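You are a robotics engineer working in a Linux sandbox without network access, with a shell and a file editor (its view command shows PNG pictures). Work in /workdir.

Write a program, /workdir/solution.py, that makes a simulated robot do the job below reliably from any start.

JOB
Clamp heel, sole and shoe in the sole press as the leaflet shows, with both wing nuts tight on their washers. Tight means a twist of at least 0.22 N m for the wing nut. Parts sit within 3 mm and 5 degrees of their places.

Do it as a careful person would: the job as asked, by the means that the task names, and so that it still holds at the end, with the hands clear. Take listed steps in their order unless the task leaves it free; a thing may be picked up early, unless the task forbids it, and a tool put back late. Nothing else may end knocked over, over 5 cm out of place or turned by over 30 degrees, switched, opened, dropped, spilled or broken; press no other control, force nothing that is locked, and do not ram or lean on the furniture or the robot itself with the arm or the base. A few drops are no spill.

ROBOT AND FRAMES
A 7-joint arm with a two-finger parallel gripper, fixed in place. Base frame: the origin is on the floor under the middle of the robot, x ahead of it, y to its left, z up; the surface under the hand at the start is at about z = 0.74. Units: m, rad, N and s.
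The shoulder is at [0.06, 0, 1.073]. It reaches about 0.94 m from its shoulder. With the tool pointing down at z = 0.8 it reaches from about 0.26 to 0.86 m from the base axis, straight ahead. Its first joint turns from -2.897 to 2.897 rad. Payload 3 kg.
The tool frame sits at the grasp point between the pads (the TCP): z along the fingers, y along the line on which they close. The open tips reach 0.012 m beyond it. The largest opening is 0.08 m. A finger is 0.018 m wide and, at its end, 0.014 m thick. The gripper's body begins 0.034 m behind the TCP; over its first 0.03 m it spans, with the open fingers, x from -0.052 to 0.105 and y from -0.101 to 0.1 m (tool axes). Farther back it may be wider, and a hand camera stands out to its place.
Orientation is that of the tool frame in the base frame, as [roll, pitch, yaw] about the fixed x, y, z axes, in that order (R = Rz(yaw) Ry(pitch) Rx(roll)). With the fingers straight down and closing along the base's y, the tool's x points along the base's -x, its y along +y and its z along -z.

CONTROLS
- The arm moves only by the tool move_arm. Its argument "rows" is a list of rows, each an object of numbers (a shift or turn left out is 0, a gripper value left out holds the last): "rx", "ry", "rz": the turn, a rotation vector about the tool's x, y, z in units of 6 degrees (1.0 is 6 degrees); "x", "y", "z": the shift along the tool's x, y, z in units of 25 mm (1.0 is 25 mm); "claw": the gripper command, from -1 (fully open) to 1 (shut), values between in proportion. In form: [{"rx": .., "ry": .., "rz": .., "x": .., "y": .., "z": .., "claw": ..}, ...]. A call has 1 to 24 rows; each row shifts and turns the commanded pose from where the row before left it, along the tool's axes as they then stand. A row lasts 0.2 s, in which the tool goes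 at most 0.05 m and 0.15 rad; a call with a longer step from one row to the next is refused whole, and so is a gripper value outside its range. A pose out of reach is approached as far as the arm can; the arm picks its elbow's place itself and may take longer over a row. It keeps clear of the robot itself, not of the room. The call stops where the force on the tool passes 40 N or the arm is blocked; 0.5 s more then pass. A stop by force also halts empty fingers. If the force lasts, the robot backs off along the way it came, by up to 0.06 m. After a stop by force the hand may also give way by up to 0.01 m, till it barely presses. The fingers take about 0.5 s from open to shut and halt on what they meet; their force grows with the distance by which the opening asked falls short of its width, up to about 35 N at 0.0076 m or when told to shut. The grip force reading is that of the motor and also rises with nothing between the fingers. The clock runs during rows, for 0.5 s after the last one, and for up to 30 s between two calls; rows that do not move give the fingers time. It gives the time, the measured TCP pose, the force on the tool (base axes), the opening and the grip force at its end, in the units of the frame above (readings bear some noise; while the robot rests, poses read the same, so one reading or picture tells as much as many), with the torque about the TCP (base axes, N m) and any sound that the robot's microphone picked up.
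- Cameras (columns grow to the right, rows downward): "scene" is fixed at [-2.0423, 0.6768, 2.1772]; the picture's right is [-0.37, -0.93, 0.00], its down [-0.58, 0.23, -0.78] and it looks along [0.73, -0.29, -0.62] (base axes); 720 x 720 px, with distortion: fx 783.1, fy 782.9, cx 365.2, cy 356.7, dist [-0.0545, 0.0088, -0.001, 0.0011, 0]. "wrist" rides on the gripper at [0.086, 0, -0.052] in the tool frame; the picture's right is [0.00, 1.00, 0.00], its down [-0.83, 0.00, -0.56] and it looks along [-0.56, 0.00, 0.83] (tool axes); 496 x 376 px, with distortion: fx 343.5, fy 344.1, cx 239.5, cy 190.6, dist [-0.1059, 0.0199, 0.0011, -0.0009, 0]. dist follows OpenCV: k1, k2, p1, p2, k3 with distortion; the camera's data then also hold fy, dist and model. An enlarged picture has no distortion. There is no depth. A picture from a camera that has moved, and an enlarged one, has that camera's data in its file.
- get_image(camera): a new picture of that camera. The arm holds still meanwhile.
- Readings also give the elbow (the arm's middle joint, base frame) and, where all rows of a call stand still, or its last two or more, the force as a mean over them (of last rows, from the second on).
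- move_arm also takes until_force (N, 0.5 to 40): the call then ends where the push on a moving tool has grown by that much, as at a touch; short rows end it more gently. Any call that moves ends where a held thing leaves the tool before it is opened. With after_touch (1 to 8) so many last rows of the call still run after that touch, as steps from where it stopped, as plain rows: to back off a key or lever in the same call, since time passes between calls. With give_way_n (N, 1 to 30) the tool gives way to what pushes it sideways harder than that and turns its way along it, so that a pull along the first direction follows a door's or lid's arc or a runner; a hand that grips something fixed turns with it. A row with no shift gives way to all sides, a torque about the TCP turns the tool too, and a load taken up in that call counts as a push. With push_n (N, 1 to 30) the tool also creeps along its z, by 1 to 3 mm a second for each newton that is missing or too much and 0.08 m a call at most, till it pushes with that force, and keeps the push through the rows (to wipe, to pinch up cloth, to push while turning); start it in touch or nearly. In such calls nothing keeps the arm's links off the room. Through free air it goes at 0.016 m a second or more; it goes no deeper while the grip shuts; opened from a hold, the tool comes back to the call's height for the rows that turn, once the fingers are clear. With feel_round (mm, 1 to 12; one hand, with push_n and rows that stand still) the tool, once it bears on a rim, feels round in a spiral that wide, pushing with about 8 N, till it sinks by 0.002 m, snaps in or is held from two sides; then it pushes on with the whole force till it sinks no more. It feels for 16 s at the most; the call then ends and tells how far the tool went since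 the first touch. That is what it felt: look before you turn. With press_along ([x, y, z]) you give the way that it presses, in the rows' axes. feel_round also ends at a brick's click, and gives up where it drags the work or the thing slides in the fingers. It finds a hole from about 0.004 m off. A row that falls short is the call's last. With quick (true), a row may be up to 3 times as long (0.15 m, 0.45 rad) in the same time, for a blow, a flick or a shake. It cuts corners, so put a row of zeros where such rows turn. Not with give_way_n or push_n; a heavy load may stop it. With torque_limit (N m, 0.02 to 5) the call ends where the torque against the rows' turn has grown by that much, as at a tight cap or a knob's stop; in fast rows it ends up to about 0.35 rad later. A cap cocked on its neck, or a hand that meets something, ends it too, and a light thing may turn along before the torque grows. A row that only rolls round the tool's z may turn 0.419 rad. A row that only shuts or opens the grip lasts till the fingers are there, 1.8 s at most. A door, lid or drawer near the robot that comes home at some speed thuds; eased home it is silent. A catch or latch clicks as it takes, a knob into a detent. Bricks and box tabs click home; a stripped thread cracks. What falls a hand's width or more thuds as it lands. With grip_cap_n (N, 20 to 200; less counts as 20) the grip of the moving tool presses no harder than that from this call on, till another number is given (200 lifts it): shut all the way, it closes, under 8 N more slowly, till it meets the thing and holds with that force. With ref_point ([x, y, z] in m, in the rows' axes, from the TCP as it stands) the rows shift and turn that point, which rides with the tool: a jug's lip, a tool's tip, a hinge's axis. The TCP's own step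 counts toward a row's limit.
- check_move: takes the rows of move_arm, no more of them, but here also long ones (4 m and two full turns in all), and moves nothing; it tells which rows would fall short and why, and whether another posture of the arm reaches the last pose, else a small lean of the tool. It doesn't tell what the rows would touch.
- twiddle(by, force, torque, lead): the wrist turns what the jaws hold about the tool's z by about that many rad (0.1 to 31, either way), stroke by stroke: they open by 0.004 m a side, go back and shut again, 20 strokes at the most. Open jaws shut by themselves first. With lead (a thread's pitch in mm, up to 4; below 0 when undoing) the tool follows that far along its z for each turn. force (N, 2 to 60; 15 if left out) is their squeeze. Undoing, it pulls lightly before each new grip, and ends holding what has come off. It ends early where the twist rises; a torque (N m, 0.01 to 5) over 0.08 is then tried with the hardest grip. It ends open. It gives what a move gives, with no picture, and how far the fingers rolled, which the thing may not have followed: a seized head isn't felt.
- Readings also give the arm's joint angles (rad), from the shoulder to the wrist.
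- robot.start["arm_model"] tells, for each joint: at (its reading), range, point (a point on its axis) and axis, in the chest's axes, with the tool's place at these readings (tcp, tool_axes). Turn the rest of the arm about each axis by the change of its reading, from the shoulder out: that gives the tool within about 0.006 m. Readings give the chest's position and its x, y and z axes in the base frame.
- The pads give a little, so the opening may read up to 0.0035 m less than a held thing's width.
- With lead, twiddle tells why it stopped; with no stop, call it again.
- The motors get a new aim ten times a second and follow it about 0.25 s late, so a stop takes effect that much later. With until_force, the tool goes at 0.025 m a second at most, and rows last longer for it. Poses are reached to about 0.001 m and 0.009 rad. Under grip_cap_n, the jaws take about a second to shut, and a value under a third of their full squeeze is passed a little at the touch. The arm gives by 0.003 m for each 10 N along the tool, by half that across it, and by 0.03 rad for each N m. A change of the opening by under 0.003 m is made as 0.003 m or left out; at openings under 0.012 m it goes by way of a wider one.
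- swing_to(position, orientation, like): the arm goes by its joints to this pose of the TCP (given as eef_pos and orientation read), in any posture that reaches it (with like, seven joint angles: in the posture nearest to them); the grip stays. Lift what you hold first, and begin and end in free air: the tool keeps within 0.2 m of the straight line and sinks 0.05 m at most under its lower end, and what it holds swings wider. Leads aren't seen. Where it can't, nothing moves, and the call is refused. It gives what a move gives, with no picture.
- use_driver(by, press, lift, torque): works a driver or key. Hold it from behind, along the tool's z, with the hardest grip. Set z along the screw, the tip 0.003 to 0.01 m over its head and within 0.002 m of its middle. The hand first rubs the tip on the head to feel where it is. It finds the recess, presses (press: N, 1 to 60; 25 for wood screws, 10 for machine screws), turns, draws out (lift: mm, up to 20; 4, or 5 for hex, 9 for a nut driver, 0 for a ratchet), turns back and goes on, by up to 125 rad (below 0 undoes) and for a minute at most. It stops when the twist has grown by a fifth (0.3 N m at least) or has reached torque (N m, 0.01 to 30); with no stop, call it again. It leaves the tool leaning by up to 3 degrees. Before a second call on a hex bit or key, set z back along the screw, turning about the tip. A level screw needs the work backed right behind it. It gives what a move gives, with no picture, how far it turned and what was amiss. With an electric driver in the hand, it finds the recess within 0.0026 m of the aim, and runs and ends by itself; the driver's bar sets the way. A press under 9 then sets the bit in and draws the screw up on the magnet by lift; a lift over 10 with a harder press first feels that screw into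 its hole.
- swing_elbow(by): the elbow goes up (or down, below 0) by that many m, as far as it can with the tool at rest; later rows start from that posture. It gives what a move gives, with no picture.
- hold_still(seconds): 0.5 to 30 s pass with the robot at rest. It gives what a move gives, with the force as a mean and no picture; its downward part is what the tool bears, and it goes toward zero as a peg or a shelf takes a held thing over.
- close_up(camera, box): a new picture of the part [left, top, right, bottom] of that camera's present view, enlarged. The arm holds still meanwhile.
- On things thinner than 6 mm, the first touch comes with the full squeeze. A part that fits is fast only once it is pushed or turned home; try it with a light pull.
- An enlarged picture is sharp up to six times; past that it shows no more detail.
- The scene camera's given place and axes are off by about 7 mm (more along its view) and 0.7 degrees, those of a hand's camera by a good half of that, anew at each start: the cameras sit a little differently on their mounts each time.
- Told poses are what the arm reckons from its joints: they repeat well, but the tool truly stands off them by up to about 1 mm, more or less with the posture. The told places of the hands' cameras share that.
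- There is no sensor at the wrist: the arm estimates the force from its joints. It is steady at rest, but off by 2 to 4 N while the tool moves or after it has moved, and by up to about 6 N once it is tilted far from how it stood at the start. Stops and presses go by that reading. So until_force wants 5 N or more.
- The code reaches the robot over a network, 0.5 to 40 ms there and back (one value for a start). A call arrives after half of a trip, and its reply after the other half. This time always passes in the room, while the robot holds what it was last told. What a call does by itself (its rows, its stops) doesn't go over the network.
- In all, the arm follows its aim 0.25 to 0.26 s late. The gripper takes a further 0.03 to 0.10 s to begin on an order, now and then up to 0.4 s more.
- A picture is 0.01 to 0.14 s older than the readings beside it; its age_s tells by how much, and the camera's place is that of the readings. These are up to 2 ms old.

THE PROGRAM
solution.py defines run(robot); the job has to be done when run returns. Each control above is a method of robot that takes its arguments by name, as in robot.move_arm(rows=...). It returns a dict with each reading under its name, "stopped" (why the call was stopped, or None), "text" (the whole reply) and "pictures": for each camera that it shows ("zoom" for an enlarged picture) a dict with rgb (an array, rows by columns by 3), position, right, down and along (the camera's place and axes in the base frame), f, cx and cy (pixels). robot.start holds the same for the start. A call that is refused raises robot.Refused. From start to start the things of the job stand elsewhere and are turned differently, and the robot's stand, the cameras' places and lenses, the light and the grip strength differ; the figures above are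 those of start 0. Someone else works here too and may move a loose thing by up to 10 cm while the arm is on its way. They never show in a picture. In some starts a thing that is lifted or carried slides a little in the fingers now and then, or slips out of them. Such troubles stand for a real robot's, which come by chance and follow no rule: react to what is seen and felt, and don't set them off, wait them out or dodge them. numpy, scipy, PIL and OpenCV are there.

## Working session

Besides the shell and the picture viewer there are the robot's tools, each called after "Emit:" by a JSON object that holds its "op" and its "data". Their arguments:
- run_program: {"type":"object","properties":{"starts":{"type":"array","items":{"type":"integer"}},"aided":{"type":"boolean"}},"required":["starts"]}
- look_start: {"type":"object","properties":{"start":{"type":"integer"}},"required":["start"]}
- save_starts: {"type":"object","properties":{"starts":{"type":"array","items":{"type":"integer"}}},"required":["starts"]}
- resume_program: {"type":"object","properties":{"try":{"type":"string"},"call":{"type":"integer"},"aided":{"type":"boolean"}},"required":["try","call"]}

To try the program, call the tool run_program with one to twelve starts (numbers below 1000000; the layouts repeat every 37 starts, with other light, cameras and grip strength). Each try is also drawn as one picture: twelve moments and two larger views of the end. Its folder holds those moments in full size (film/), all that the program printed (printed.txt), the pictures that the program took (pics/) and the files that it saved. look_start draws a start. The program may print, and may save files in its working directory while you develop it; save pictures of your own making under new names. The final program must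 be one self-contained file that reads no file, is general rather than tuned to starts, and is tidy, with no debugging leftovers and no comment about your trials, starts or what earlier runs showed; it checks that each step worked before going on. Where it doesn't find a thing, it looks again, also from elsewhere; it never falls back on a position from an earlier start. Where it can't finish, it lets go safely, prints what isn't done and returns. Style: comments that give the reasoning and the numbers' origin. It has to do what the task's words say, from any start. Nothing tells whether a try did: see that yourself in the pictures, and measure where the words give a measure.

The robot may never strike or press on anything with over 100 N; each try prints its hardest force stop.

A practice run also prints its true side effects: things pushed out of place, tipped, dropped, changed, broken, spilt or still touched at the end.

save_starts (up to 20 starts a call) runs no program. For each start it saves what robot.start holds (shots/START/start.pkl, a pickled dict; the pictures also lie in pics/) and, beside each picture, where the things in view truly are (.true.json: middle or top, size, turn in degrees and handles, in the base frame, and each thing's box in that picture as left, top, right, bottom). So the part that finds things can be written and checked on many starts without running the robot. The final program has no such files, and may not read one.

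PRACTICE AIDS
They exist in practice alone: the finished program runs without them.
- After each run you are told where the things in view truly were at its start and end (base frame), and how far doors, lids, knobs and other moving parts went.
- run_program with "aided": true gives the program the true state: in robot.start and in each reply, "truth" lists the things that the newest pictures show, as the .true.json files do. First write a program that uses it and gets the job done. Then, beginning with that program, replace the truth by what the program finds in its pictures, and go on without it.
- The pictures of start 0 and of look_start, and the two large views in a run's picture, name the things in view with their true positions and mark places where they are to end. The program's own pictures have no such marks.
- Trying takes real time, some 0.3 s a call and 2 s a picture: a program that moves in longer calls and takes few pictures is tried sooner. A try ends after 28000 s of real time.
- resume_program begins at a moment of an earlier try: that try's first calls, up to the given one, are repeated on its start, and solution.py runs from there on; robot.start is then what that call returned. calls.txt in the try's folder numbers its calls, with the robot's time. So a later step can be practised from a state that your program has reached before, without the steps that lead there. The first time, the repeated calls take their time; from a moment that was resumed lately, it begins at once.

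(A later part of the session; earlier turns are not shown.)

```bash
cd /workdir && cat src/e_plan.py
```

```text
from c_sight import *
from d_arm import *
# ---------------------------------------------------------------- the parts and how they can be held

# A grip is a pair of contacts, width apart along the y of its frame. The tool may pitch about that
# line, and the contacts lie ahead mm beyond the TCP. Up to a pitch of exact, it will do for fitting
# the part into the press; other grips only serve to set a part down for a better one. In a rough
# grip the part may turn as the fingers close, so it can only be brought out into the open.
Grip = namedtuple("Grip", "frame width ahead pitch exact cost rough", defaults=(-1, 0, False))
Grasp = namedtuple("Grasp", "cost pose width exact rough by_touch opening")
# A plan takes a part with a grasp and lets it go at a pose, from which it settles at rest (None: its place).
Plan = namedtuple("Plan", "cost grasp pose rest")
NO_PLAN = Plan(np.inf, None, None, None)
HOVER = 55.0   # a grasp begins this far back along the fingers, where the camera sees the part well


class Part(Thing):
    """A loose thing with its place in the press and the ways in which it can lie about.

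    It comes down from drop_in mm over its place, which clears pins or studs. Let go at a tilt of up
    to flop degrees, it rocks upright. For a part that spins, any turn about the vertical will do."""

    def __init__(self, name, shape, goal, drop_in, grips, rests=(), sides=(), flop=0, spins=False):
        super().__init__(shape)
        self.name, self.goal, self.drop_in, self.grips = name, goal, drop_in, grips
        self.rests, self.sides, self.flop, self.spins = [np.eye(4), *rests, *sides], sides, flop, spins
        self.fitted = False

    def is_in_place(self, slack):
        """The limits leave room for the error of seeing within the 3 mm and 5 degrees allowed."""
        off = self.middle - carry(self.goal, self.shape.middle)
        if self.spins:   # what is round a stud and low enough can't be wrong
            return norm(off[:2]) < 3 and -9 < off[2] < (1.4 if self.shape is NUT else 3) and tilt_of(self.pose) < 7
        errors = norm(off[:2]), abs(off[2]), abs(yaw_of(self.pose)), tilt_of(self.pose)
        return np.less(errors, np.add((1.6, 2.3, 2.7, 4), slack)).all()


def parts_in_order():
    """The leaflet's order. Each place is on top of the part before; the grips follow from the shapes."""
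    across = turn(z=90)
    parts = [
        Part("heel", HEEL, shift(-87, 0, 14.6), 42,
             [Grip(shift(5, 0.6, 11), 57.5, 4, 50, 20), Grip(shift(0, 0, 11) @ across, 64, 4, 50, cost=3)]
             + [Grip(shift(2, 0.6, 11) @ turn(z=a), 62, 4, 40, rough=True) for a in (-22, 22)]),
        Part("sole", SOLE, shift(0, 0, 30.5), 28,
             [Grip(shift(x, y, 3) @ turn(x=roll), width, 5, 40, 20, abs(roll) - (x + 15) / 8) for roll in (0, -5, 5)
              for x, y, width in ((-15, 4.5, 53), (-42, 2.5, 53), (-68, 0.8, 57.5), (-88, 0.4, 57.5))]),
        # The shoe narrows upward and holds only low down, with the palm just over the last.
        Part("shoe", SHOE, shift(0, 0, 36.3), 22,
             [Grip(shift(-35, 2.2, 29), 46, 8.5, 20, 20), Grip(shift(-62, 1, 29), 46, 8.5, 20, cost=4),
              Grip(shift(-2, 4.5, 20), 48, 8.5, 50, cost=4), Grip(shift(42, 0, 12), 72, 7, 50, cost=10)]
             + [Grip(shift(x, 2, height / 2) @ turn(x=90), height, 5, 180, cost=x / 5)
                for x, height in ((24, 46.5), (45, 40))]
             + [Grip(shift(x, 3 - a / 6, z) @ turn(x=a), 64, 5, 60, rough=True)
                for x, z, a in ((18, 18, 30), (18, 18, -30), (5, 28, 60), (5, 28, -60))],
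             [turn(x=55), turn(x=-55)], [turn(x=116), turn(x=-116)], flop=45),
        Part("bar", BAR, shift(0, 0, BAR_TOP - 18), 37,
             [Grip(shift(x, 0, 9), 32, 3, 20, 20, abs(x - 5) / 5) for x in (5, -25, 35)]
             + [Grip(shift(x, 0, 9) @ turn(x=90), 18, 2, 180, cost=abs(x - 5) / 5) for x in (5, -24, 42)]
             + [Grip(shift(69.5, 0, -25) @ across, 22, 3, 180, cost=12)],
             [turn(y=-12), turn(x=180)], [turn(x=90), turn(x=-90)], flop=48)]
    ends = (("heel", -STUD_X), ("toe", STUD_X))   # the far end first, so that nothing is carried over a fitted one
    parts += [Part(f"washer at the {end}", WASHER, shift(x, 0, BAR_TOP), 19,
                   [Grip(shift(z=1.7) @ turn(z=a), 26, 7.5, 50, 10) for a in range(0, 180, 20)],
                   [turn(x=25)], spins=True) for end, x in ends]
    parts += [Part(f"wing nut at the {end}", NUT, shift(x, 0, NUT_START), 9,
                   [Grip(shift(z=7), 17, 8, 40, 0), Grip(shift(z=14.5) @ across, 41.5, 5, 180, cost=4)]
                   + [Grip(shift(x, 0, 17.5), 3.4, 7, 40, cost=2) for x in (-15, 15)]
                   + [Grip(shift(z=8) @ turn(z=a), 21, 6, 50, rough=True) for a in (-45, -22, 22, 45)]
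                   + [Grip(shift(x, 0, z) @ turn(y=a) @ across, width, 5, 180, rough=True)
                      for x, z, a, width in ((5.5, 11.5, -42, 35), (1.5, 14, -18, 40), (-1.5, 14, 18, 40),
                                             (-5.5, 11.5, 42, 35), (0, 8, 90, 18))],
                   [turn(x=35), turn(y=35), turn(y=19) @ turn(x=90), turn(y=-19) @ turn(x=90), turn(x=180)],
                   [turn(x=118.5), turn(x=-118.5)], flop=21, spins=True) for end, x in ends]
    return parts


# ---------------------------------------------------------------- planning
# Costs only rank the choices. They grow as the hand leans, as room runs out and as contacts near the pads' edges.

WAYS = [carry(turn(z=angle), (length, 0, 0)) for length in (15, 30, 50, 80) for angle in range(0, 360, 15)]
CELL = 8   # of the height map, which covers the whole bench
GRID = np.moveaxis(np.mgrid[-720:721:CELL, -400:441:CELL], 0, -1)


def over_press(points, margin=20):
    return (abs(points[..., :2]) < PRESS.corners[:, :2].max(0) + margin).all(-1)


def height_over(relief, poses, outline):
    """How far each of the poses has to rise for an outline that rides on it to clear the relief."""
    points = np.moveaxis(poses[..., :3, :] @ outline, -2, -1)
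    cells = np.clip((points[..., :2] - GRID[0, 0]) / CELL + 0.5, 0, np.array(relief.shape) - 1).astype(int)
    return (relief[cells[..., 0], cells[..., 1]] - points[..., 2]).max(-1)


class Planner:
    """Finds grasps and ways for the hand among obstacles."""

    def __init__(self, arm, things, board, failures):
        self.arm, self.board, self.failures = arm, board, failures
        self.reserved = []   # room that has to stay free when a part is set down
        self.obstacles = placed(things + [Thing(KEEP_OUT, board), Thing(COLUMN, shift(*arm.shoulder))])

    def finger_room(self, tool, *openings):
        return clearance(placed(Thing(fingers(round(opening)), tool) for opening in openings), self.obstacles, 6.0)

    def room(self, tool, opening, load=None, least=60.0):
        """The room round hand, fingers and a load (given in the tool frame)."""
        things = [Thing(HAND, tool), Thing(fingers(round(opening)), tool)]
        if load:
            things.append(Thing(load.shape, tool @ load.pose))
        return clearance(placed(things), self.obstacles, least)

    def arm_room(self, tool):
        """The room round the forearm; not a number if the pose is out of reach."""
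        angles = self.arm.posture(tool)
        if angles is None:
            return np.nan
        return clearance(placed([Thing(FOREARM, self.arm.forearm(angles))]), self.obstacles, 30.0)

    def failed(self, tool):
        """How often much the same pose has come to nothing."""
        return sum(np.less(gap_between(tool, T), (12, 15)).all() for T in self.failures)

    def strain(self, tool, opening):
        """What it costs to have the hand at a pose and to draw it out again; infinite if it can't be."""
        lean = norm(lean_of(tool))
        if lean > 85 or carry(tool, HAND.corners)[:, 2].min() < BENCH_TOP + 3:
            return np.inf
        room = clearance(placed([Thing(HAND, tool)]), self.obstacles, 12.0)
        hover = tool @ shift(z=-HOVER)
        way_out = [tool @ shift(z=-HOVER * k / 3) for k in (1, 2)] + [shift(z=z) @ hover for z in (0, 30, 60, 90)]
        if room < 1.8 or any(self.room(T, opening, least=2.0) < 1.5 for T in way_out):
            return np.inf
        arm_room = self.arm_room(tool)
        if not arm_room > 4 or not self.arm.reaches(hover, shift(z=50) @ tool, shift(z=90) @ hover):
            return np.inf
        return 0.1 * lean + 20 / room + (120 / arm_room - 4) + 8 * self.failed(tool) \
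            + 0.05 * max(0, abs(self.arm.twist(tool) - 45) - 115)

    def grasps(self, part, thorough=False):
        """The grasps that the part allows as it lies, cheapest first. A thorough search goes in finer
        steps, and also tries the rough grips and the corners of the pads."""
        found, itself = [], placed([part])
        asides = (0, -4, 4) + (-7, 7) * thorough
        for grip, side, pitch, aside in ((grip, side, pitch, aside) for grip in part.grips if thorough or not grip.rough
                                         for side in (0, 180)
                                         for pitch in np.arange(-grip.pitch, grip.pitch + 1, 2.5 if thorough else 10)
                                         for aside in ((0,) if abs(pitch) <= grip.exact else asides)):
            line = part.pose @ grip.frame @ turn(z=side) @ turn(y=pitch) @ DOWN
            exact, tool = abs(pitch) <= grip.exact, line
            slope = np.degrees(np.arcsin(np.clip(line[2, 1], -1, 1)))
            if line[2, 2] > -0.6 or (part.spins and abs(slope) > 28):
                continue
            if part.spins and (not exact or abs(slope) > 16):   # level jaws let both fingertips reach the ground
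                exact, tool = False, line @ turn(*(-slope * unit(np.cross([0, 1, 0], line[2, :3]))))
            for back in np.arange(grip.ahead, 11.6, 0.75):
                T = tool @ shift(aside, 0, -back)
                contacts = carry(inv(T) @ line, [(0, -grip.width / 2, 0), (0, grip.width / 2, 0)])
                on_pad = min(12 - contacts[:, 2].max(), 9 - abs(contacts[:, 0]).max())
                if on_pad < 0.5:
                    break
                need = -0.8 if on_pad < 1.3 else 0.1   # at the very tips, touch decides
                for spare in (18, 10) + (6,) * thorough:
                    opening = min(80, grip.width + spare)
                    room = self.finger_room(T, opening, grip.width - 4)   # the pads give
                    by_touch = on_pad < 3 and room < 1.5
                    if room > need and (not by_touch or self.finger_room(T, opening) < room + 1):
                        break
                else:
                    continue
                hand = placed([Thing(HAND, T)])
                if clearance(hand, itself + self.obstacles, 2.0) > 1.8:
                    cost = grip.cost + self.strain(T, opening) + 8 / on_pad + 3 / (1 + abs(room)) \
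                        + 0.1 * abs(pitch) * exact + 20 / spare
                    by_touch = by_touch or clearance(hand, itself) < 3
                    if cost < np.inf:
                        found.append(Grasp(cost, inv(part.pose) @ T, grip.width, exact, grip.rough, by_touch, opening))
                    break
        return sorted(found, key=lambda grasp: grasp.cost)

    def release_cost(self, grasp, pose):
        """What it costs to let go at a pose. Fingertips that stand out below the part may land first."""
        tool = pose @ grasp.pose
        if carry(tool, HAND.corners)[:, 2].min() > 2:
            for short in (0, 2, 4.5):
                room = self.finger_room(shift(z=short) @ tool, grasp.width, grasp.width + 9)
                if room > 0:
                    return short + 2 / (1 + room) + self.strain(tool, grasp.width + 9)
        return np.inf

    def goal_for(self, part, grasp):
        """The cheapest way to fit the part with a grasp, as (cost, pose)."""
        if not grasp.exact:
            return np.inf, None
        goals = [part.goal]
        if part.spins:   # a nut goes on with the wrist wound back, ready for the first turn
            twists = (180, 160) if part.shape is NUT else range(-30, 91, 30)
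            goals = [part.goal @ turn(z=twist - self.arm.twist(part.goal @ grasp.pose)) for twist in twists]
        return min(((self.release_cost(grasp, goal), goal) for goal in goals), key=lambda entry: entry[0])

    def direct(self, part, grasps):
        """The best way to take the part straight to its place."""
        best = NO_PLAN
        for grasp in grasps:
            if grasp.cost + 2.5 < best.cost:
                cost, goal = self.goal_for(part, grasp)
                if grasp.cost + cost < best.cost:
                    best = Plan(grasp.cost + cost, grasp, goal, None)
        return best

    def above(self, level):
        return [body for body in self.obstacles + self.reserved if body[3][2] > level + 0.5]

    def spots(self, part, attitude, count):
        """Free poses on the board, or on the bench beside it, for a part in that attitude, each with a
        cost. The best are near the part and at an easy reach."""
        attitude = shift(z=-carry(attitude, part.shape.corners)[:, 2].min()) @ attitude
        grid = product(range(-470, 491, 20), range(-170, 71, 20))   # the board ends at x = -420 and 420
        places = carry(self.board, [(x, y, BENCH_TOP * (abs(x) > 420)) for x, y in grid if not 400 < abs(x) < 460])
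        space = np.clip(distance_to(self.above(0), places + [0, 0, 4]), 1, 80)
        costs = norm(places - part.middle, axis=1) / 100 + 200 / space + 3 * (places[:, 2] < 0) \
            + abs(norm((places - self.arm.shoulder)[:, :2], axis=1) - 480) / 100
        spots = []
        for cost, place in sorted(zip(costs[space > 15], places[space > 15].tolist())):
            if len(spots) < count and all(norm(spot[:3, 3] - place) > 60 for _, spot in spots):
                for yaw in range(0, 360, 30):
                    pose = shift(*place) @ turn(z=yaw) @ attitude
                    corners = carry(inv(self.board) @ pose, 0.8 * part.shape.corners) * [1, 1, 0] + [0, 0, place[2]]
                    way_down = (placed([Thing(part.shape, shift(z=z) @ pose)]) for z in (0, 35, 70, 105))
                    if BOARD.solids[place[2] < 0].distance(corners).max() < 0.1 and \
                            all(clearance(bodies, self.above(place[2]), 13.0) > 12 for bodies in way_down):
                        spots.append((cost, pose))
        return spots

    def set_down(self, part, grasps, spots, flop, next_cost):
        """The cheapest way to one of the spots, counting what the next step from there costs. The part
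        may be let go tipped onto its far edge; it then slides off the finger by up to 5 mm."""
        options, base = [], part.shape.corners[abs(part.shape.corners[:, 2]) < 0.5]
        for grasp in grasps[:60]:
            away = unit(grasp.pose[:3, 2] * (part.spins, 1, 0))   # the bar can only rock about its long edge
            edge = away * (base @ away).max()
            for tilt in np.linspace(0, flop, 7) if flop and grasp.pose[2, 2] > -0.85 else (0,):
                slide = away * min(5, tilt / 5)
                tipped = shift(*edge - slide) @ turn(*(tilt * np.cross([0, 0, 1], away))) @ shift(*-edge)
                for cost, spot in spots:
                    cost += grasp.cost + 12 * (tilt / max(flop, 1)) ** 2
                    tool = spot @ tipped @ grasp.pose
                    if tilt_of(tool @ DOWN) < 85 and carry(tool, HAND.corners)[:, 2].min() > 2:
                        options.append((cost + 0.1 * tilt_of(tool @ DOWN), cost, grasp, spot @ tipped, spot))
        best, after = NO_PLAN, {}
        for bound, cost, grasp, pose, spot in sorted(options, key=lambda entry: entry[0])[:4000]:
            if len(after) > (60 if next_cost == self.direct else 12):   # looking two steps ahead takes long
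                break
            if bound + 2 + after.get(id(spot), min(after.values(), default=0)) < best.cost - 1 or best is NO_PLAN:
                cost += self.release_cost(grasp, pose) if after.get(id(spot), 0) < np.inf else np.inf
                if cost < np.inf and id(spot) not in after:
                    there = copy(part)
                    there.pose = spot
                    after[id(spot)] = next_cost(there, self.grasps(there)).cost
                if cost + after.get(id(spot), 0) < best.cost:
                    best = Plan(cost + after[id(spot)], grasp, pose, spot)
        return best

    def detour(self, part, grasps):
        """Sets the part upright where a direct move can follow. The hand may have to lean far for that,
        which it can only do high up: the bar has its stands, a nut the top of the fitted bar."""
        if part.shape is BAR and not self.reserved:
            spots = [(0, self.board @ shift(0, STAND_Y, STAND_TOP) @ turn(z=yaw)) for yaw in (0, 180)]
        else:
            spots = self.spots(part, part.rests[part.shape is BAR], 60)
        if part.shape is NUT and tilt_of(part.pose) > 60:
            spots += [(6, shift(x, 0, BAR_TOP) @ turn(z=yaw)) for x in (0, 90) for yaw in range(0, 360, 15)]
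        return self.set_down(part, [grasp for grasp in grasps if not grasp.rough], spots, part.flop, self.direct)

    def plan(self, part, aside=False):
        """The next move for a part: to its place (unless it is to go aside), else to stand it up for a
        better grasp, else out into the open, as it lies or on its side."""
        grasps = self.grasps(part) or self.grasps(part, thorough=True)
        plan = NO_PLAN if aside else self.direct(part, grasps)
        if plan.cost > 20:
            plan = min(plan, self.detour(part, grasps), key=lambda plan: plan.cost + 8 * (plan.rest is not None))
        for attitude in (shift(*-part.pose[:3, 3]) @ part.pose, *part.sides)[int(tilt_of(part.pose) > 135):]:
            if plan is NO_PLAN and grasps:
                plan = self.set_down(part, grasps, self.spots(part, attitude, 20), 0, self.detour)
        return plan

    def openness(self, place):
        """The room round a place for the fingers and, higher up, the hand; best in front of the press."""
        room = distance_to(self.above(0), np.array([[*place[:2], z] for z in (7, 70)]))
        return np.minimum(room, (35, 100)).sum() - max(abs(place[1] + 90), 60) / 2

    def stroke(self, part):
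        """For a part that offers no grasp: how the shut fingertips move it toward open ground, from behind
        or else from on top. Gives the tool's first pose, the shift from there, and whether it is on top."""
        itself, steps = placed([part]), np.linspace(0, 1, 7)[:, None]
        low = *part.middle[:2], (carry(part.pose, part.shape.corners)[:, 2].min() + part.middle[2]) / 2

        def is_free(way):
            swept = placed(Thing(part.shape, shift(*step + (0, 0, 2)) @ part.pose) for step in steps[1:] * way)
            return clearance(swept, self.obstacles, 1.0) > -1

        ways = sorted(filter(is_free, WAYS), key=lambda way: -self.openness(part.middle + way))
        tips = [tool_at(0, 0, 0, heading) @ turn(y=pitch) @ shift(9 * np.sign(pitch), 0, -12)
                for pitch in (0, -12, 12, -24, 24, -32, 32, 40) for heading in range(0, 360, 15)]
        for way, on_top, tip in product(ways[:1 + len(ways) // 2], (False, True)[part.shape is WASHER:], tips):
            out = np.array([0, 0, 1]) if on_top else -unit(way)
            T = shift(*low + out * (part.shape.size / 2 + 30)) @ tip
            for _ in range(6):
                T = shift(*out * (3 * (not on_top) - clearance(placed([Thing(fingers(0), T)]), itself, 99.0))) @ T
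            if not self.failed(T) and all(self.finger_room(shift(*step) @ T, 0) > 0.5 for step in steps * way) and \
                    all(self.strain(shift(*step) @ T, 0) < np.inf for step in steps[::2] * way) and \
                    clearance(placed([Thing(HAND, T)]), itself, 2.0) > 1.8:
                return T, shift(*way), on_top
        return None, None, False

    def sidestep(self, start, opening, load):
        """The shift after which a load can rise freely: it may have slid under an end of the bar."""
        for way in [np.zeros(3)] + WAYS:
            steps = [way * t for t in (0.3, 0.6, 1)] + [way + (0, 0, z) for z in range(10, 91, 10)]
            if all(self.room(shift(*step) @ start, opening, load, 4.0) > 3 * way.any() for step in steps):
                return way
        return np.zeros(3)

    def relief(self, margin):
        """How high the things stand over the bench, in cells, with a margin all round."""
        tops = np.full(GRID.shape[:2], BENCH_TOP, np.float32)
        for _, planes, low, high in self.obstacles:
            if high[2] < 300:   # the hand never has to pass over anything taller
                patch = tuple(slice(*np.searchsorted(line, (a - CELL, b + CELL)))
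                              for line, a, b in zip((GRID[:, 0, 0], GRID[0, :, 1]), low, high))
                roof = planes[planes[:, 2] > -0.01]
                top = ((0.7 * CELL - GRID[patch] @ roof[:, :2].T - roof[:, 3]) / np.maximum(roof[:, 2], 1e-3)).min(2)
                tops[patch] = np.maximum(tops[patch], np.minimum(top, high[2]))
        width = 2 * round(margin / CELL) + 1
        return cv2.dilate(tops, cv2.getStructuringElement(cv2.MORPH_ELLIPSE, (width, width))) + margin

    def low_way(self, start, goal, outline, load):
        """Poses between start and goal along which a load can stay low, and away from the leaflet and the
        bench's edge, so that it comes to no harm if it slips. The search is over turn, bearing and reach."""
        hub = shift(*self.arm.shoulder[:2])
        turns = [start] + self.arm.between(start, goal, np.inf, 20)
        turns = [turn(z=-self.arm.bearing(T[:3, 3])) @ shift(*-T[:3, 3]) @ T for T in turns]
        ends = np.array([(self.arm.bearing(T[:3, 3]), norm((T - hub)[:2, 3])) for T in (start, goal)]).T
        bearings = np.arange(ends[0].min() - 14, ends[0].max() + 14, 2)
        reaches = np.arange(min(*ends[1], 340), max(*ends[1], 660) + 8, 16)
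        spokes = np.array([hub @ turn(z=bearing) for bearing in bearings])
        poses = spokes[:, None] @ np.array([shift(reach) for reach in reaches]) @ np.array(turns)[:, None, None]
        relief = self.relief(24)
        heights = np.array([height_over(relief, layer, outline) for layer in poses])
        core = carry(load.pose, (load.shape.corners + load.shape.middle) / 2)
        astray = abs(poses[..., 1, :3] @ core.T + poses[..., 1, 3:] - BOARD_Y).max(-1)
        risk = (1 + (heights - heights.min()) / 20) * np.maximum(1, astray / 25 - 2.4)
        risk *= np.where(over_press(poses[..., 3]), 4, 1)   # on the press it would be hard to get at
        number = np.arange(risk.size).reshape(risk.shape)
        links = []
        for step in ((1, 0, 0), (0, 1, 0), (0, 0, 1), (0, 1, 1), (0, 1, -1), (1, 1, 0), (1, -1, 0)):
            other = np.roll(np.pad(number, 1, constant_values=-1), step, (0, 1, 2))[1:-1, 1:-1, 1:-1]
            a, b = number[other >= 0], other[other >= 0]
            length = 16 * norm(step) + abs(heights.flat[a] - heights.flat[b])
            links.append(((risk.flat[a] + risk.flat[b]) * length, a, b))
        costs, a, b = map(np.concatenate, zip(*links))
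        first, last = (number[i, abs(bearings - ends[0, i]).argmin(), abs(reaches - ends[1, i]).argmin()]
                       for i in (0, -1))
        onward = dijkstra(coo_matrix((costs, (a, b)), (risk.size,) * 2), False, last, True)[1]
        way = [first]
        while way[-1] != last:
            way.append(onward[way[-1]])
        return [shift(z=min(start[2, 3], goal[2, 3])) @ T for T in poses.reshape(-1, 4, 4)[way[3:-2:3]]]

    def route(self, start, goal, opening, load):
        """Poses that lead up from start, over all things on the way and down to goal."""
        riders = [Thing(HAND, np.eye(4)), Thing(fingers(round(opening)), np.eye(4))] + [load] * bool(load)
        outline = np.hstack([body[0] for body in placed(riders)])
        outline = outline[:, np.unique(outline // [[14], [14], [6], [1]], axis=1, return_index=True)[1]]
        path = [start]
        for T in (self.low_way(start, goal, outline[:, outline[2] > -70], load) if load else []) + [goal]:
            path += self.arm.between(path[-1], T, 30)
        own = np.array(path)[:, 2, 3]
        needed = own + height_over(self.relief(16 if load else 24), np.array(path), outline)
        for i, T in enumerate(path):   # the forearm, too, can hang as low as the studs
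            z = max(own[i], needed[i])
            while z - 210 * T[2, 2] < 350 and self.arm_room(shift(z=z - own[i]) @ T) < 15:
                needed[i] = z = z + 15
        heights = np.max([own, needed, np.r_[needed[1:], 0], np.r_[0, needed[:-1]]], axis=0)
        heights = np.minimum(np.maximum.accumulate(heights), np.maximum.accumulate(heights[::-1])[::-1])
        return [shift(z=rise) @ T for rise, T in zip(heights - own, path)] + [goal]
```

```bash
cd /workdir && sed -n 270,362p src/f_job.py
```

```text
                self.survey(attempt, phantoms[-3:])
            guess = part.pose
            for again in range(2):
                if part.pose is not None and self.inspect(part, attempt + again):
                    return
            phantoms += [Thing(part.shape, guess)] * (guess is not None and part.spins)
            part.pose = None
        raise Stuck(f"the {part.name} was not found")


class Hands(Eyes):
    """Brings parts to their places."""

    def holds(self, width):
        """Whether a part that was taken at that width is still in the fingers, even if it has slid."""
        return self.arm.opening > width / 3 - 2

    def lower(self, goal, pace, force=6):
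        """Goes toward goal until it touches something, and tells how far short it is. The force reading
        is off by up to 4 N in a move, so a touch has to be more than that."""
        self.arm.move(goal, pace=pace, settle=1, until_force=force)
        return (self.arm.pose - goal)[2, 3]

    def ease(self, short):
        """Takes the push off a hand that touches, since fingertips that open or shut under load catch on the wood."""
        stopped = self.arm.reply["stopped"]
        if stopped or short > 0.6:
            self.arm.move(shift(z=0.4 if stopped else min(short, 2)) @ self.arm.target)

    def lift(self, part):
        """Lifts the held part a little, or clear of pins and studs. The loose press weighs some 12 N and
        would come along with a jammed part, so the pull stays under that."""
        off = (part.goal - self.arm.target @ self.load.pose)[:3, 3]
        height = 12 if norm(off[:2]) > 20 else max(5, off[2] + part.drop_in)
        return self.arm.move(shift(z=height) @ self.arm.target, pace=4, until_force=15 if part.shape is SHOE else 10)

    def pick(self, part, grasp):
        """Takes a part and lifts it free of what is round it."""
        arm = self.arm
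        arm.jaws(grasp.opening)
        self.travel(part.pose @ grasp.pose @ shift(z=-HOVER))
        # Someone may have moved the part meanwhile. From here its place is also seen best.
        view = self.snap()
        view.expect(self.things(but=part))
        pose = fit(part.shape, part.pose, [view], (1.5, 1.5, 0.2, 0, 0, 0.5), 3)
        # The hand's own shadow can spoil the agreement, so each repeat of the same grasp asks for less.
        if agreement(part.shape, pose, [view]) < 0.5 / self.planner().failed(part.pose @ grasp.pose):
            raise Mishap(f"the {part.name} is no longer where it was")
        part.pose, tool = pose, pose @ grasp.pose
        if self.lower(tool @ shift(z=-4), 5, force=8) > 3:
            raise Mishap(f"the fingers met something at the {part.name}")
        arm.trim(tool @ shift(z=-4))
        # Where every millimetre of depth counts, the hand goes on until fingertips or palm touch.
        short = self.lower(shift(z=-2 * grasp.by_touch) @ tool, 0.8)
        if short > 2 * grasp.by_touch + 2.5:
            raise Mishap(f"the fingers met something at the {part.name}")
        self.ease(short)
        arm.jaws(*np.arange(grasp.opening - 4, grasp.width - 5, -4), 0)
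        # The pads give by up to 3.5 mm.
        if not (-5 < arm.opening - grasp.width < 3 if grasp.exact else self.holds(grasp.width)):
            raise Mishap(f"the fingers missed the {part.name}")
        self.load = Thing(part.shape, shift(z=(inv(arm.pose) @ tool)[2, 3]) @ inv(grasp.pose))
        if not self.lift(part) or (tilt_of(tool @ DOWN) > 12 and not arm.move(arm.target @ shift(z=-30), pace=12)):
            raise Mishap(f"the {part.name} did not come up")
        way = self.planner(but=part).sidestep(arm.target, arm.opening, self.load)
        if way.any() and not arm.move(shift(*way) @ arm.target, pace=5, until_force=10):
            raise Mishap(f"the {part.name} did not come out")

    def see_load(self, part, views):
        """Measures how the part sits in the fingers. It can slide along the pads and pivot between them."""
        if part.shape is SHOE:   # the hand hides the last, by which the shoe is known
            return
        for view in views:
            view.expect([])
        riding = [copy(view) for view in views]
        for view in riding:
            view.camera = self.mount
        shape, held = part.shape, self.load.pose
        steady = fit(shape, held, riding, (1, 0.3, 0.3, 0.05, 0.1, 0.3), 2, about=np.eye(4))
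        slid = [fit(shape, shift(x, 0, z) @ held, riding, (6, 1, 6, 1, 10, 3), reach, about=np.eye(4))
                for x, z, reach in ((0, 0, 2), (-3, 0, 2), (3, 0, 2), (0, 2, 2), (0, 0, 6), (0, 4, 10))]
        pads = placed([Thing(fingers(round(self.arm.opening)), np.eye(4))])
        score, pose = best_of(shape, [T for T in slid if clearance(pads, placed([Thing(shape, T)])) < 1], riding)
        self.load.pose = pose if score > max(0.5, agreement(shape, steady, riding) + 0.05) else steady

    def put(self, part, grasp, pose, fitting):
        """Carries the held part to a pose and lowers it until it rests. The fingers stay shut."""
        arm = self.arm
        over = shift(z=part.drop_in if fitting else 12 - part.shape.corners[:, 2].min() / 3) @ pose
        views = []
        if fitting and part.spins:   # with the camera right over the stud, its place is seen best
            heading = turn(z=heading_of(pose @ grasp.pose))
            ahead = [shift(*carry(heading, (x, 0, 20))) @ over @ inv(self.load.pose) for x in (60, 40, 20)]
```

```bash
cd /workdir && cat ed.py harness.py wrap.py build.py && ls
```

```text
def sub(f,a,b,n=1):
    f='/workdir/src/'+{'a':'a_geom','b':'b_models','c':'c_sight','d':'d_arm','e':'e_plan','f':'f_job','h':'../harness'}[f]+'.py'
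    s=open(f).read();assert s.count(a)>=1,(f,a);assert n==0 or s.count(a)==1,('many',a);open(f,'w').write(s.replace(a,b))
import sys; sys.path.insert(0,"/workdir/src")
import pickle,time,traceback,os
import f_job
from f_job import *
np.set_printoptions(precision=1,suppress=True,linewidth=200)
TN={'heel':'heel block','sole':'leather sole','shoe':'small patent shoe','bar':'press bar','washer':'press washer','wing':'wing nut'}
def six(T): return None if T is None else '(%.1f %.1f %.1f y%.1f t%.1f)'%(*T[:3,3],np.degrees(np.arctan2(T[1,0],T[0,0])),tilt_of(T))
VERB=[]
def upright(T): return shift(*T[:3, 3]) @ turn(z=yaw_of(T))
class Spy:
    def __init__(s,r,n=0): s.r=r;s.start=r.start;s.Refused=r.Refused;s.n=n;s.truth=[];s.time=0
    def __getattr__(s,k):
        def f(**a):
            s.n+=1
            try: d=getattr(s.r,k)(**a)
            except s.r.Refused as e: print('   REFUSED',k,str(e)[:150]);raise
            if k=='close_up': s.truth=d.get('truth',[])
            else:
                s.time=d.get('time',s.time)
                if d.get('stopped') and 'as was asked' not in d['stopped']: print('   #%d STOP'%s.n,d['stopped'][:110])
                if VERB: print('   #%d'%s.n,k,len(a.get('rows',())),np.multiply(d['eef_pos'],1000),np.array(d['contact_force']),'o%.1f'%(d['opening']*1000),(d.get('stopped') or '')[:40])
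                if norm(d.get('contact_force',0))>15: print('   #%d FORCE'%s.n,d['contact_force'])
            return d
        return f
class Dev(Job):
    def __init__(s,robot,n=0): super().__init__(Spy(robot,n));s.L=[];s.tag='';s.states={}
    def travel(s,*a,**k):
        try: super().travel(*a,**k)
        except Mishap: s.say('  travel failed',six(inv(a[0])@s.arm.pose),s.state(),s.arm.reply['joint angles']);raise
    def say(s,*a): print('#%d %.0fs v%d'%(s.robot.n,s.robot.time,len(s.L)),*a)
    def state(s): A=s.arm;return '%s h%.1f F%s M%.2f o%.1f q3 %.1f'%(A.pose[:3,3],heading_of(A.pose),np.array(A.reply['contact_force']),A.torque,A.opening,A.reply['joint angles'][2])
    def err(s,part,pose=None):
        pose=part.pose if pose is None else pose
        T=[(carry(inv(s.arm.frame),np.multiply(t['centre'],1000)),wrap(t['yaw']-yaw_of(s.arm.frame)),t['tilt']) for t in s.robot.truth if t['name']==TN[part.name.split()[0]]]
        if not T: return ''
        if pose is None: return 'truly %s'%[(p.round().tolist(),round(y),t) for p,y,t in T]
        c=carry(pose,part.shape.middle);p,y,t=min(T,key=lambda q:norm(q[0]-c));return 'truth-%s y%.0f t%d'%(p-c,y,t)
    def snap(s,*a):
        v=super().snap(*a);s.L.append(dict(tag=s.tag,n=s.robot.n,pic=dict(rgb=v.rgb,f=v.f,cx=v.centre[0]+.5,cy=v.centre[1]+.5),told=s.arm.told,opening=v.opening,truth=s.robot.truth,W=s.arm.frame,poses=[t.pose for t in s.fixtures+s.parts],load=s.load and s.load.pose));return v
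    def keep(s): s.states[s.robot.n]=dict(W=s.arm.frame,aim=s.arm.aim,mount=s.mount,gain=s.gain,fix=[t.pose for t in s.fixtures],parts=[(p.pose,p.fitted) for p in s.parts])
    def restore(s,run,n):
        D=pickle.load(open('/workdir/runs/%s/rec.pkl'%run,'rb'));d=D['states'][n];s.arm.frame=d['W'];s.arm.aim=d['aim'];s.mount=d['mount'];s.gain=d['gain']
        for t,T in zip(s.fixtures,d['fix']): t.pose=T
        for p,(T,f) in zip(s.parts,d['parts']): p.pose=T;p.fitted=f
    def calibrate(s,p): s.tag='cal';r=super().calibrate(p);s.say('cal',r,six(s.arm.frame),(inv(CAMERA)@s.mount)[:3,3]);return r
    def find_leaflet(s): s.tag='leaflet';super().find_leaflet();s.say('leaflet',six(s.fixtures[-1].pose),[(carry(inv(s.arm.frame),np.multiply(t['centre'],1000)),round(wrap(t['yaw']-yaw_of(s.arm.frame)))) for t in s.robot.truth if 'leaf' in t['name']])
    def survey(s,*a): s.tag='survey';super().survey(*a);s.say('survey',[None if p.pose is None else p.middle[:2].round().astype(int).tolist() for p in s.parts])
    def inspect(s,p,*a): s.tag='inspect '+p.name;r=super().inspect(p,*a);s.say('inspect',p.name,r,'%.2f'%LAST[0],six(p.pose),s.err(p));return r
    def follow_fixtures(s,v): W=s.arm.frame;L=s.leaflet.pose;super().follow_fixtures(v);s.say('  fixtures',six(inv(W)@s.arm.frame),six(inv(L)@s.leaflet.pose))
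    def check_fitted(s,v):
        n=sum(p.fitted for p in s.parts);top=s.parts[min(n,4)-1];T=top.pose;super().check_fitted(v)
        if n and T is not None: s.say('  fitted',n,sum(p.fitted for p in s.parts),'%.2f'%agreement(top.shape,T,v))
    def refit_press(s,*a,**k): W=s.arm.frame;super().refit_press(*a,**k);s.say('  refit',six(inv(W)@s.arm.frame))
    def locate(s,p): s.keep();s.say('LOCATE',p.name);return super().locate(p)
    def pick(s,p,g):
        s.tag='pick '+p.name;T=p.pose@g.pose;s.say('pick',p.name[:4],'w%.0f c%.0f tw%.0f ln%.0f'%(g.width,g.cost,s.arm.twist(T),norm(lean_of(T))),'tips'*int(g.by_touch));B=p.pose;r=super().pick(p,g);s.say('  picked',(p.pose-B)[:3,3],s.state());return r
    def see_load(s,p,v): B=s.load.pose;super().see_load(p,v);s.say('  load',carry(s.load.pose,p.shape.middle)-carry(B,p.shape.middle),rotvec(s.load.pose@inv(B)),s.err(p,v[-1].tool@s.load.pose))
    def put(s,p,g,T,fitting):
        s.tag='put '+p.name;s.say('put',six(T),'ln%.0f'%norm(lean_of(T@g.pose)))
        try: super().put(p,g,T,fitting)
        finally: s.say('  down',s.load and six(s.arm.pose@s.load.pose),s.state())
    def lower(s,T,*a,**k):
        r=super().lower(T,*a,**k)
        if r>(3.5 if s.load else 2.4): s.say('  short %.1f'%r,s.state())
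        return r
    def drag(s,p):
        s.tag='drag';o=s.arm.move
        def move(*a,**k): r=o(*a,**k);s.say('  drag',s.state(),'ln%.0f'%norm(lean_of(s.arm.pose)));return r
        s.arm.move=move
        try: super().drag(p)
        finally: del s.arm.move
    def start_thread(s,n): super().start_thread(n);s.say('  started',six(s.arm.pose@s.load.pose),s.state())
    def reach_nut(s,n): s.tag='reach';B=n.pose;super().reach_nut(n);s.say('  reach',six(n.pose),'dyaw %.0f'%(wrap(2*(yaw_of(n.pose)-yaw_of(B)))/2),s.err(n))
    def leave_nut(s): s.say('  leave',s.state());super().leave_nut()
    def screw(s,n,*a,**k): s.keep();r=super().screw(n,*a,**k);s.say('screw',n.name[-4:],np.array(a),r);return r
    def gap_under(s,n,w): s.tag='gap';z=n.pose[2,3];r=super().gap_under(n,w);s.say('gap %.2f z %.2f expected %.2f'%(r,n.pose[2,3],z),s.err(n));return r
    def tighten(s,n):
        s.keep();M=[];o=s.arm.roll
        def roll(*a,**k): r=o(*a,**k);M.append(s.arm.torque);return r
        s.arm.roll=roll
        try: r=super().tighten(n)
        finally: del s.arm.roll
        s.say('tighten',n.name[-4:],r,len(M),M[-5:]);return r
    def clamp(s): s.keep();s.say('CLAMP');super().clamp()
    def save(s): pickle.dump(dict(L=s.L,states=s.states,start=dict(s.robot.start),mount=s.mount,gain=s.gain),open('rec.pkl','wb'))
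DROP={}
def dropping(J,odds,seed):
    """lets the first carry of each part go at a random moment"""
    rng=np.random.default_rng(seed);done=set();follow=J.arm.follow;put=J.put
    def put2(p,*a,**k):
        if p.name not in done and rng.random()<odds.get(p.name.split()[0],0): done.add(p.name);DROP['row']=int(rng.integers(2,23))
        return put(p,*a,**k)
    def follow2(path,**o):
        if 'row' not in DROP: return follow(path,**o)
        k=min(DROP.pop('row'),len(path)-3);w=J.arm.opening;real=J.arm.robot
        class R:
            def move_arm(s,rows,**o): rows[k]['claw']=float(np.clip(1-(max(w,10)+12)/40,-1,1));return real.move_arm(rows=rows,**o)
        J.arm.robot=R();follow(path[:k+2],**o);J.arm.robot=real;J.say('DROP',J.tag,J.arm.pose[:3,3]);J.arm.jaws(80);J.load=None;J.arm.reply['stopped']='forced drop';return False
    J.put=put2;J.arm.follow=follow2
def droptest(odds,upto=8):
    def body(J): dropping(J,odds,int(J.robot.start['pictures']['wrist']['rgb'].sum()));J.clamp=lambda:None;b=J.bring;J.bring=lambda p,aside=False:(aside or J.parts.index(p)<upto) and b(p,aside);Dev.work(J)
    return body
LAST=[0];_r=f_job.recognise
def rec(*a,**k): r=_r(*a,**k);LAST[0]=r[0];return r
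f_job.recognise=rec
def go(robot,body=None,resume=None):
    if resume:
        D=pickle.load(open('/workdir/runs/%s/rec.pkl'%resume[0],'rb'));now=robot.start;spy=Spy(robot);spy.start=D['start'];robot=type('R',(),dict(start=D['start'],Refused=robot.Refused,__getattr__=lambda s,k,r=robot:getattr(r,k)))()
    J=Dev(robot,resume[1] if resume else 0)
    if resume: J.arm.take(now if 'eef_pos' in now else J.robot.hold_still(seconds=0.5));J.restore(*resume)
    try: (body or Dev.work)(J);J.say('DONE')
    except (Stuck,Mishap) as e: J.say('NOT DONE',e)
    except Exception: print(traceback.format_exc()[-900:])
    finally: J.save()
    J.withdraw()
def quiet(robot,*a,**k):
    import contextlib
    with open('log.txt','w',buffering=1) as f,contextlib.redirect_stdout(f): go(robot,*a,**k)
    L=open('log.txt').read().splitlines();print('\n'.join([l[:90] for l in L if l.startswith('Trying') and 'forced' not in l][:3]+L[-1:]))
def resumed(robot,cases):
    """cases: (run, call, body); the one whose time fits is taken"""
    def when(r,n): return [float(l.split()[1]) for l in open('/workdir/runs/%s/calls.txt'%r) if l.split()[0]==str(n)][0]
    r,n,body=min(cases,key=lambda c:abs(when(*c[:2])-robot.start['time']));quiet(robot,body,(r,n))
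def rest(J):
    for p in J.parts:
        if not p.fitted: J.bring(p)
    J.clamp()
def only(k): return lambda J:J.bring(J.parts[k])
def steps(k,n):
    def body(J):
        p=J.parts[k]
        for _ in range(n):
            try: J.locate(p);J.advance(p,False)
            except Mishap as e: print('Trying again',e);p.pose=None
        J.locate(p)
    return body
import sys; sys.path.insert(0,"/workdir")
from harness import *
def run(robot): quiet(robot)
import re,glob
head='''"""Clamps heel, sole and shoe in the sole press and tightens both wing nuts.

The hand camera finds each thing by fitting its shape to pictures from several sides. A planner picks
a grasp and a way that clear all known things. Each part is lowered by feel and looked at again before
the next one is taken. Lengths are in mm and angles in degrees, unless a comment says otherwise."""

'''
parts=[re.sub(r'^from [a-f]_\w+ import \*\n','',open(f).read(),flags=re.M).strip('\n') for f in sorted(glob.glob('/workdir/src/[a-f]_*.py'))]
open('/workdir/solution.py','w').write(head+'\n\n\n'.join(parts)+'\n')
__pycache__
aid.py
aided_stack.py
build.py
c1.py
c2.py
cal28.pkl
cals.pkl
cals2.pkl
cases.py
col.py
cova.png
covb.png
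covc.png
d1.py
d2.py
d3.py
d4.py
d5.py
d6.py
d7.py
d8.py
dev.py
dev2.py
drop_wrap.py
dv.py
e1.py
e2.py
e3.py
e4.py
e5.py
e6.py
e7.py
e8.py
e9.py
ed.py
fin.py
g1.py
g2.pkl
g2.py
g3.py
g3_0.5_1.pkl
g3_0.5_2.2.pkl
g3_0_1.pkl
g3_0_2.2.pkl
g4.py
g5.py
g6.py
g7.py
g8.py
g9.py
harness.py
lg.sh
lib0.py
m.png
m2.png
mont.py
mount2.pkl
old
p1.py
peek.py
pics
q1.py
q2.py
rp.py
runs
shoe2.pkl
shoe8.pkl
shots
show.py
show2.py
solution.py
src
start0
survey_prog.py
t1.py
t2.py
t3.py
t4.py
t5.py
t6.py
t7.py
tab.py
wrap.py
```

```bash
cd /workdir && cat rp.py && sed -n 262,272p src/f_job.py && grep -n "survey" runs/038_start11*/log.txt | head -20 && grep -n "inspect shoe" runs/038_start11*/log.txt
```

```text
"""offline replay helpers"""
import sys,pickle,time
sys.path.insert(0,'/workdir');sys.path.insert(0,'/workdir/src')
from harness import *
from dv import classes,draw
from mont import mont
def load(run): return pickle.load(open('/workdir/runs/%s/rec.pkl'%run,'rb'))
class R0:
    class Refused(Exception): pass
def job(D,v):
    """the job as it stood when view v was taken"""
    r=R0();r.start=D['start'];J=Job(r);l=D['L'][v]
    J.arm.frame=l['W'];J.arm.told=l['told'].copy();J.arm.aim=l['told'].copy();J.arm.opening=l['opening'];J.mount=D['mount'];J.gain=D['gain']
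    n=len(l['poses'])-8
    for t,T in zip(J.fixtures,l['poses'][:n]): t.pose=T
    for p,T in zip(J.parts,l['poses'][n:]): p.pose=T
    return J
def view(D,v,W=None): l=D['L'][v];return View(l['pic'],inv(l['W'] if W is None else W)@l['told'],D['mount'],l['opening'],D['gain'])
def raw(D,v): return np.ascontiguousarray(D['L'][v]['pic']['rgb'][::-1,::-1,::-1])
def true(D,v,name,W=None):
    l=D['L'][v];W=l['W'] if W is None else W
    return [(carry(inv(W),np.multiply(t['centre'],1000)),wrap(t['yaw']-yaw_of(W)),t['tilt']) for t in l['truth'] if name in t['name']]
def why(J,p,gi=0,pitches=(0,)):
    P=J.planner(but=p);A=J.arm;g=p.grips[gi]
    for side in (0,180):
      for pitch in pitches:
        for nm,pose in (('here',p.pose),('goal',p.goal)):
          T=pose@g.frame@turn(z=side)@turn(y=pitch)@DOWN@shift(z=-g.ahead);hv=T@shift(z=-55)
          if T[2,2]>-0.6: continue
          print(nm,side,pitch,'tw%d'%A.twist(T),[int(A.reaches(X)) for X in (T,hv,shift(z=90)@hv)],'f%.1f hand%.1f self%.1f out%s strain%.1f'%(P.finger_room(T,g.width+10,g.width),clearance(placed([Thing(HAND,T)]),P.obstacles),clearance(placed([Thing(HAND,T)]),placed([Thing(p.shape,pose)])),[round(P.room(X,g.width+10)) for X in (T@shift(z=-18),hv,shift(z=90)@hv)],P.strain(T,g.width+10)))
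            part.pose = shift(z=-height / 2) @ part.pose
        return True

    def locate(self, part):
        """Finds a part for sure. Wide and close looks take turns, each time from other sides."""
        phantoms = []
        for attempt in range(8):
            if part.pose is None:
                self.survey(attempt, phantoms[-3:])
            guess = part.pose
            for again in range(2):
runs/038_start111/log.txt:4:#25 47s v11 survey [[249, 61], [-366, -61], [-252, -60], [12, -161], [344, -49], [344, 11], [388, -1], [239, -85]]
runs/038_start113/log.txt:4:#25 46s v11 survey [[259, 10], [-365, -60], [-252, -59], [-1, -175], [345, -50], [345, 10], [285, 82], [252, -93]]
runs/038_start113/log.txt:39:#113 215s v25 survey [[62, -96], [-366, -59], [-252, -59], [-1, -169], [345, -49], [345, 11], [285, 83], [241, -86]]
runs/038_start113/log.txt:45:#132 273s v33 survey [[63, -96], [-366, -59], [-251, -59], [0, -175], [345, -50], [345, 11], [285, 82], None]
runs/038_start113/log.txt:140:#409 883s v104 survey [[-88, 1], [-1, 1], [0, 0], [0, 0], [-151, 0], [150, -1], [-126, -80], None]
runs/038_start113/log.txt:163:#482 1040s v122 survey [[-88, 1], [-1, 1], [0, 0], [0, 0], [-151, 0], [150, -1], [-150, 0], None]
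runs/038_start113/log.txt:166:#490 1058s v126 survey [[-88, 1], [-1, 1], [0, 0], [0, 0], [-151, 0], [150, -1], [-150, 0], [241, -87]]
runs/038_start113/log.txt:178:#517 1114s v134 survey [[-88, 1], [-1, 1], [0, 0], [0, 0], [-151, 0], [150, -1], [-150, 0], [219, -126]]
runs/038_start114/log.txt:4:#25 45s v11 survey [[259, 8], [-366, -60], [-252, -60], [-1, -171], [345, -51], [345, 9], [436, -16], [260, -236]]
runs/038_start117/log.txt:4:#25 46s v11 survey [[224, 66], [-366, -60], [-251, -60], [0, -173], [345, -50], [345, 10], [360, 75], None]
runs/038_start117/log.txt:97:#292 635s v82 survey [[-86, 1], [0, 1], [0, -1], [-1, 0], [-150, 0], [151, 0], [-150, 0], None]
runs/038_start117/log.txt:100:#303 661s v86 survey [[-86, 1], [0, 1], [0, -1], [-1, 0], [-150, 0], [151, 0], [-150, 0], [112, -219]]
runs/038_start111/log.txt:40:#143 310s v40 inspect shoe True 0.80 (-250.5 -59.6 0.4 y90.0 t0.0) truth-[ 0.3 -0.4  0.3] y90 t0
runs/038_start111/log.txt:49:#169 366s v45 inspect shoe True 0.82 (-0.5 -0.1 36.9 y-0.8 t0.0) truth-[ 0.3  1.  -0.2] y-0 t0
runs/038_start111/log.txt:65:#213 464s v58 inspect shoe True 0.75 (-1.0 0.0 36.3 y-0.8 t0.0) truth-[0.4 1.1 0.3] y-0 t0
runs/038_start111/log.txt:92:#289 618s v79 inspect shoe True 0.76 (-1.1 -0.1 36.3 y-0.6 t0.0) truth-[0.6 1.  0.4] y-0 t0
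runs/038_start113/log.txt:76:#229 487s v57 inspect shoe True 0.82 (-250.1 -59.8 0.4 y90.1 t0.0) truth-[ 0.1 -0.2  0.4] y90 t0
runs/038_start113/log.txt:85:#256 543s v62 inspect shoe True 0.85 (0.1 -0.2 36.7 y-0.3 t0.0) truth-[-1.1  0.9  0.1] y-0 t0
runs/038_start113/log.txt:100:#300 641s v75 inspect shoe True 0.82 (-0.1 0.2 36.3 y-0.0 t0.0) truth-[-1.   0.5  0.5] y-0 t0
runs/038_start113/log.txt:127:#379 808s v96 inspect shoe True 0.79 (-0.8 0.2 36.3 y0.1 t0.0) truth-[-0.4  0.4  0.6] y-0 t0
runs/038_start114/log.txt:28:#96 208s v30 inspect shoe True 0.79 (-250.3 -59.4 0.3 y90.0 t0.0) truth-[ 0.8 -0.6  0.3] y90 t0
runs/038_start114/log.txt:37:#123 262s v35 inspect shoe True 0.81 (0.6 -1.2 36.3 y-1.2 t0.0) truth-[0.4 0.8 0.3] y-1 t0
runs/038_start114/log.txt:52:#164 356s v48 inspect shoe True 0.80 (0.3 4.0 36.4 y-0.8 t4.7) truth-[ 0.4 -1.5  0.4] y-1 t0
runs/038_start114/log.txt:79:#237 506s v69 inspect shoe True 0.82 (0.0 -0.8 36.3 y-1.0 t0.0) truth-[ 0.2 -0.2  0.5] y-1 t0
runs/038_start117/log.txt:28:#98 213s v30 inspect shoe True 0.80 (-249.9 -60.3 0.2 y90.1 t0.0) truth-[-0.2 -0.7  0.4] y90 t0
runs/038_start117/log.txt:37:#125 269s v35 inspect shoe True 0.85 (-0.6 -1.2 37.0 y-1.0 t0.0) truth-[-0.2  0.  -0.4] y-1 t0
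runs/038_start117/log.txt:52:#169 369s v48 inspect shoe True 0.82 (-1.0 -1.2 36.3 y-1.2 t0.0) truth-[0.4 0.2 0.2] y-1 t0
runs/038_start117/log.txt:81:#247 530s v69 inspect shoe True 0.80 (-1.0 -1.2 36.3 y-1.1 t0.0) truth-[ 0.5 -0.1  0.3] y-1 t0
```

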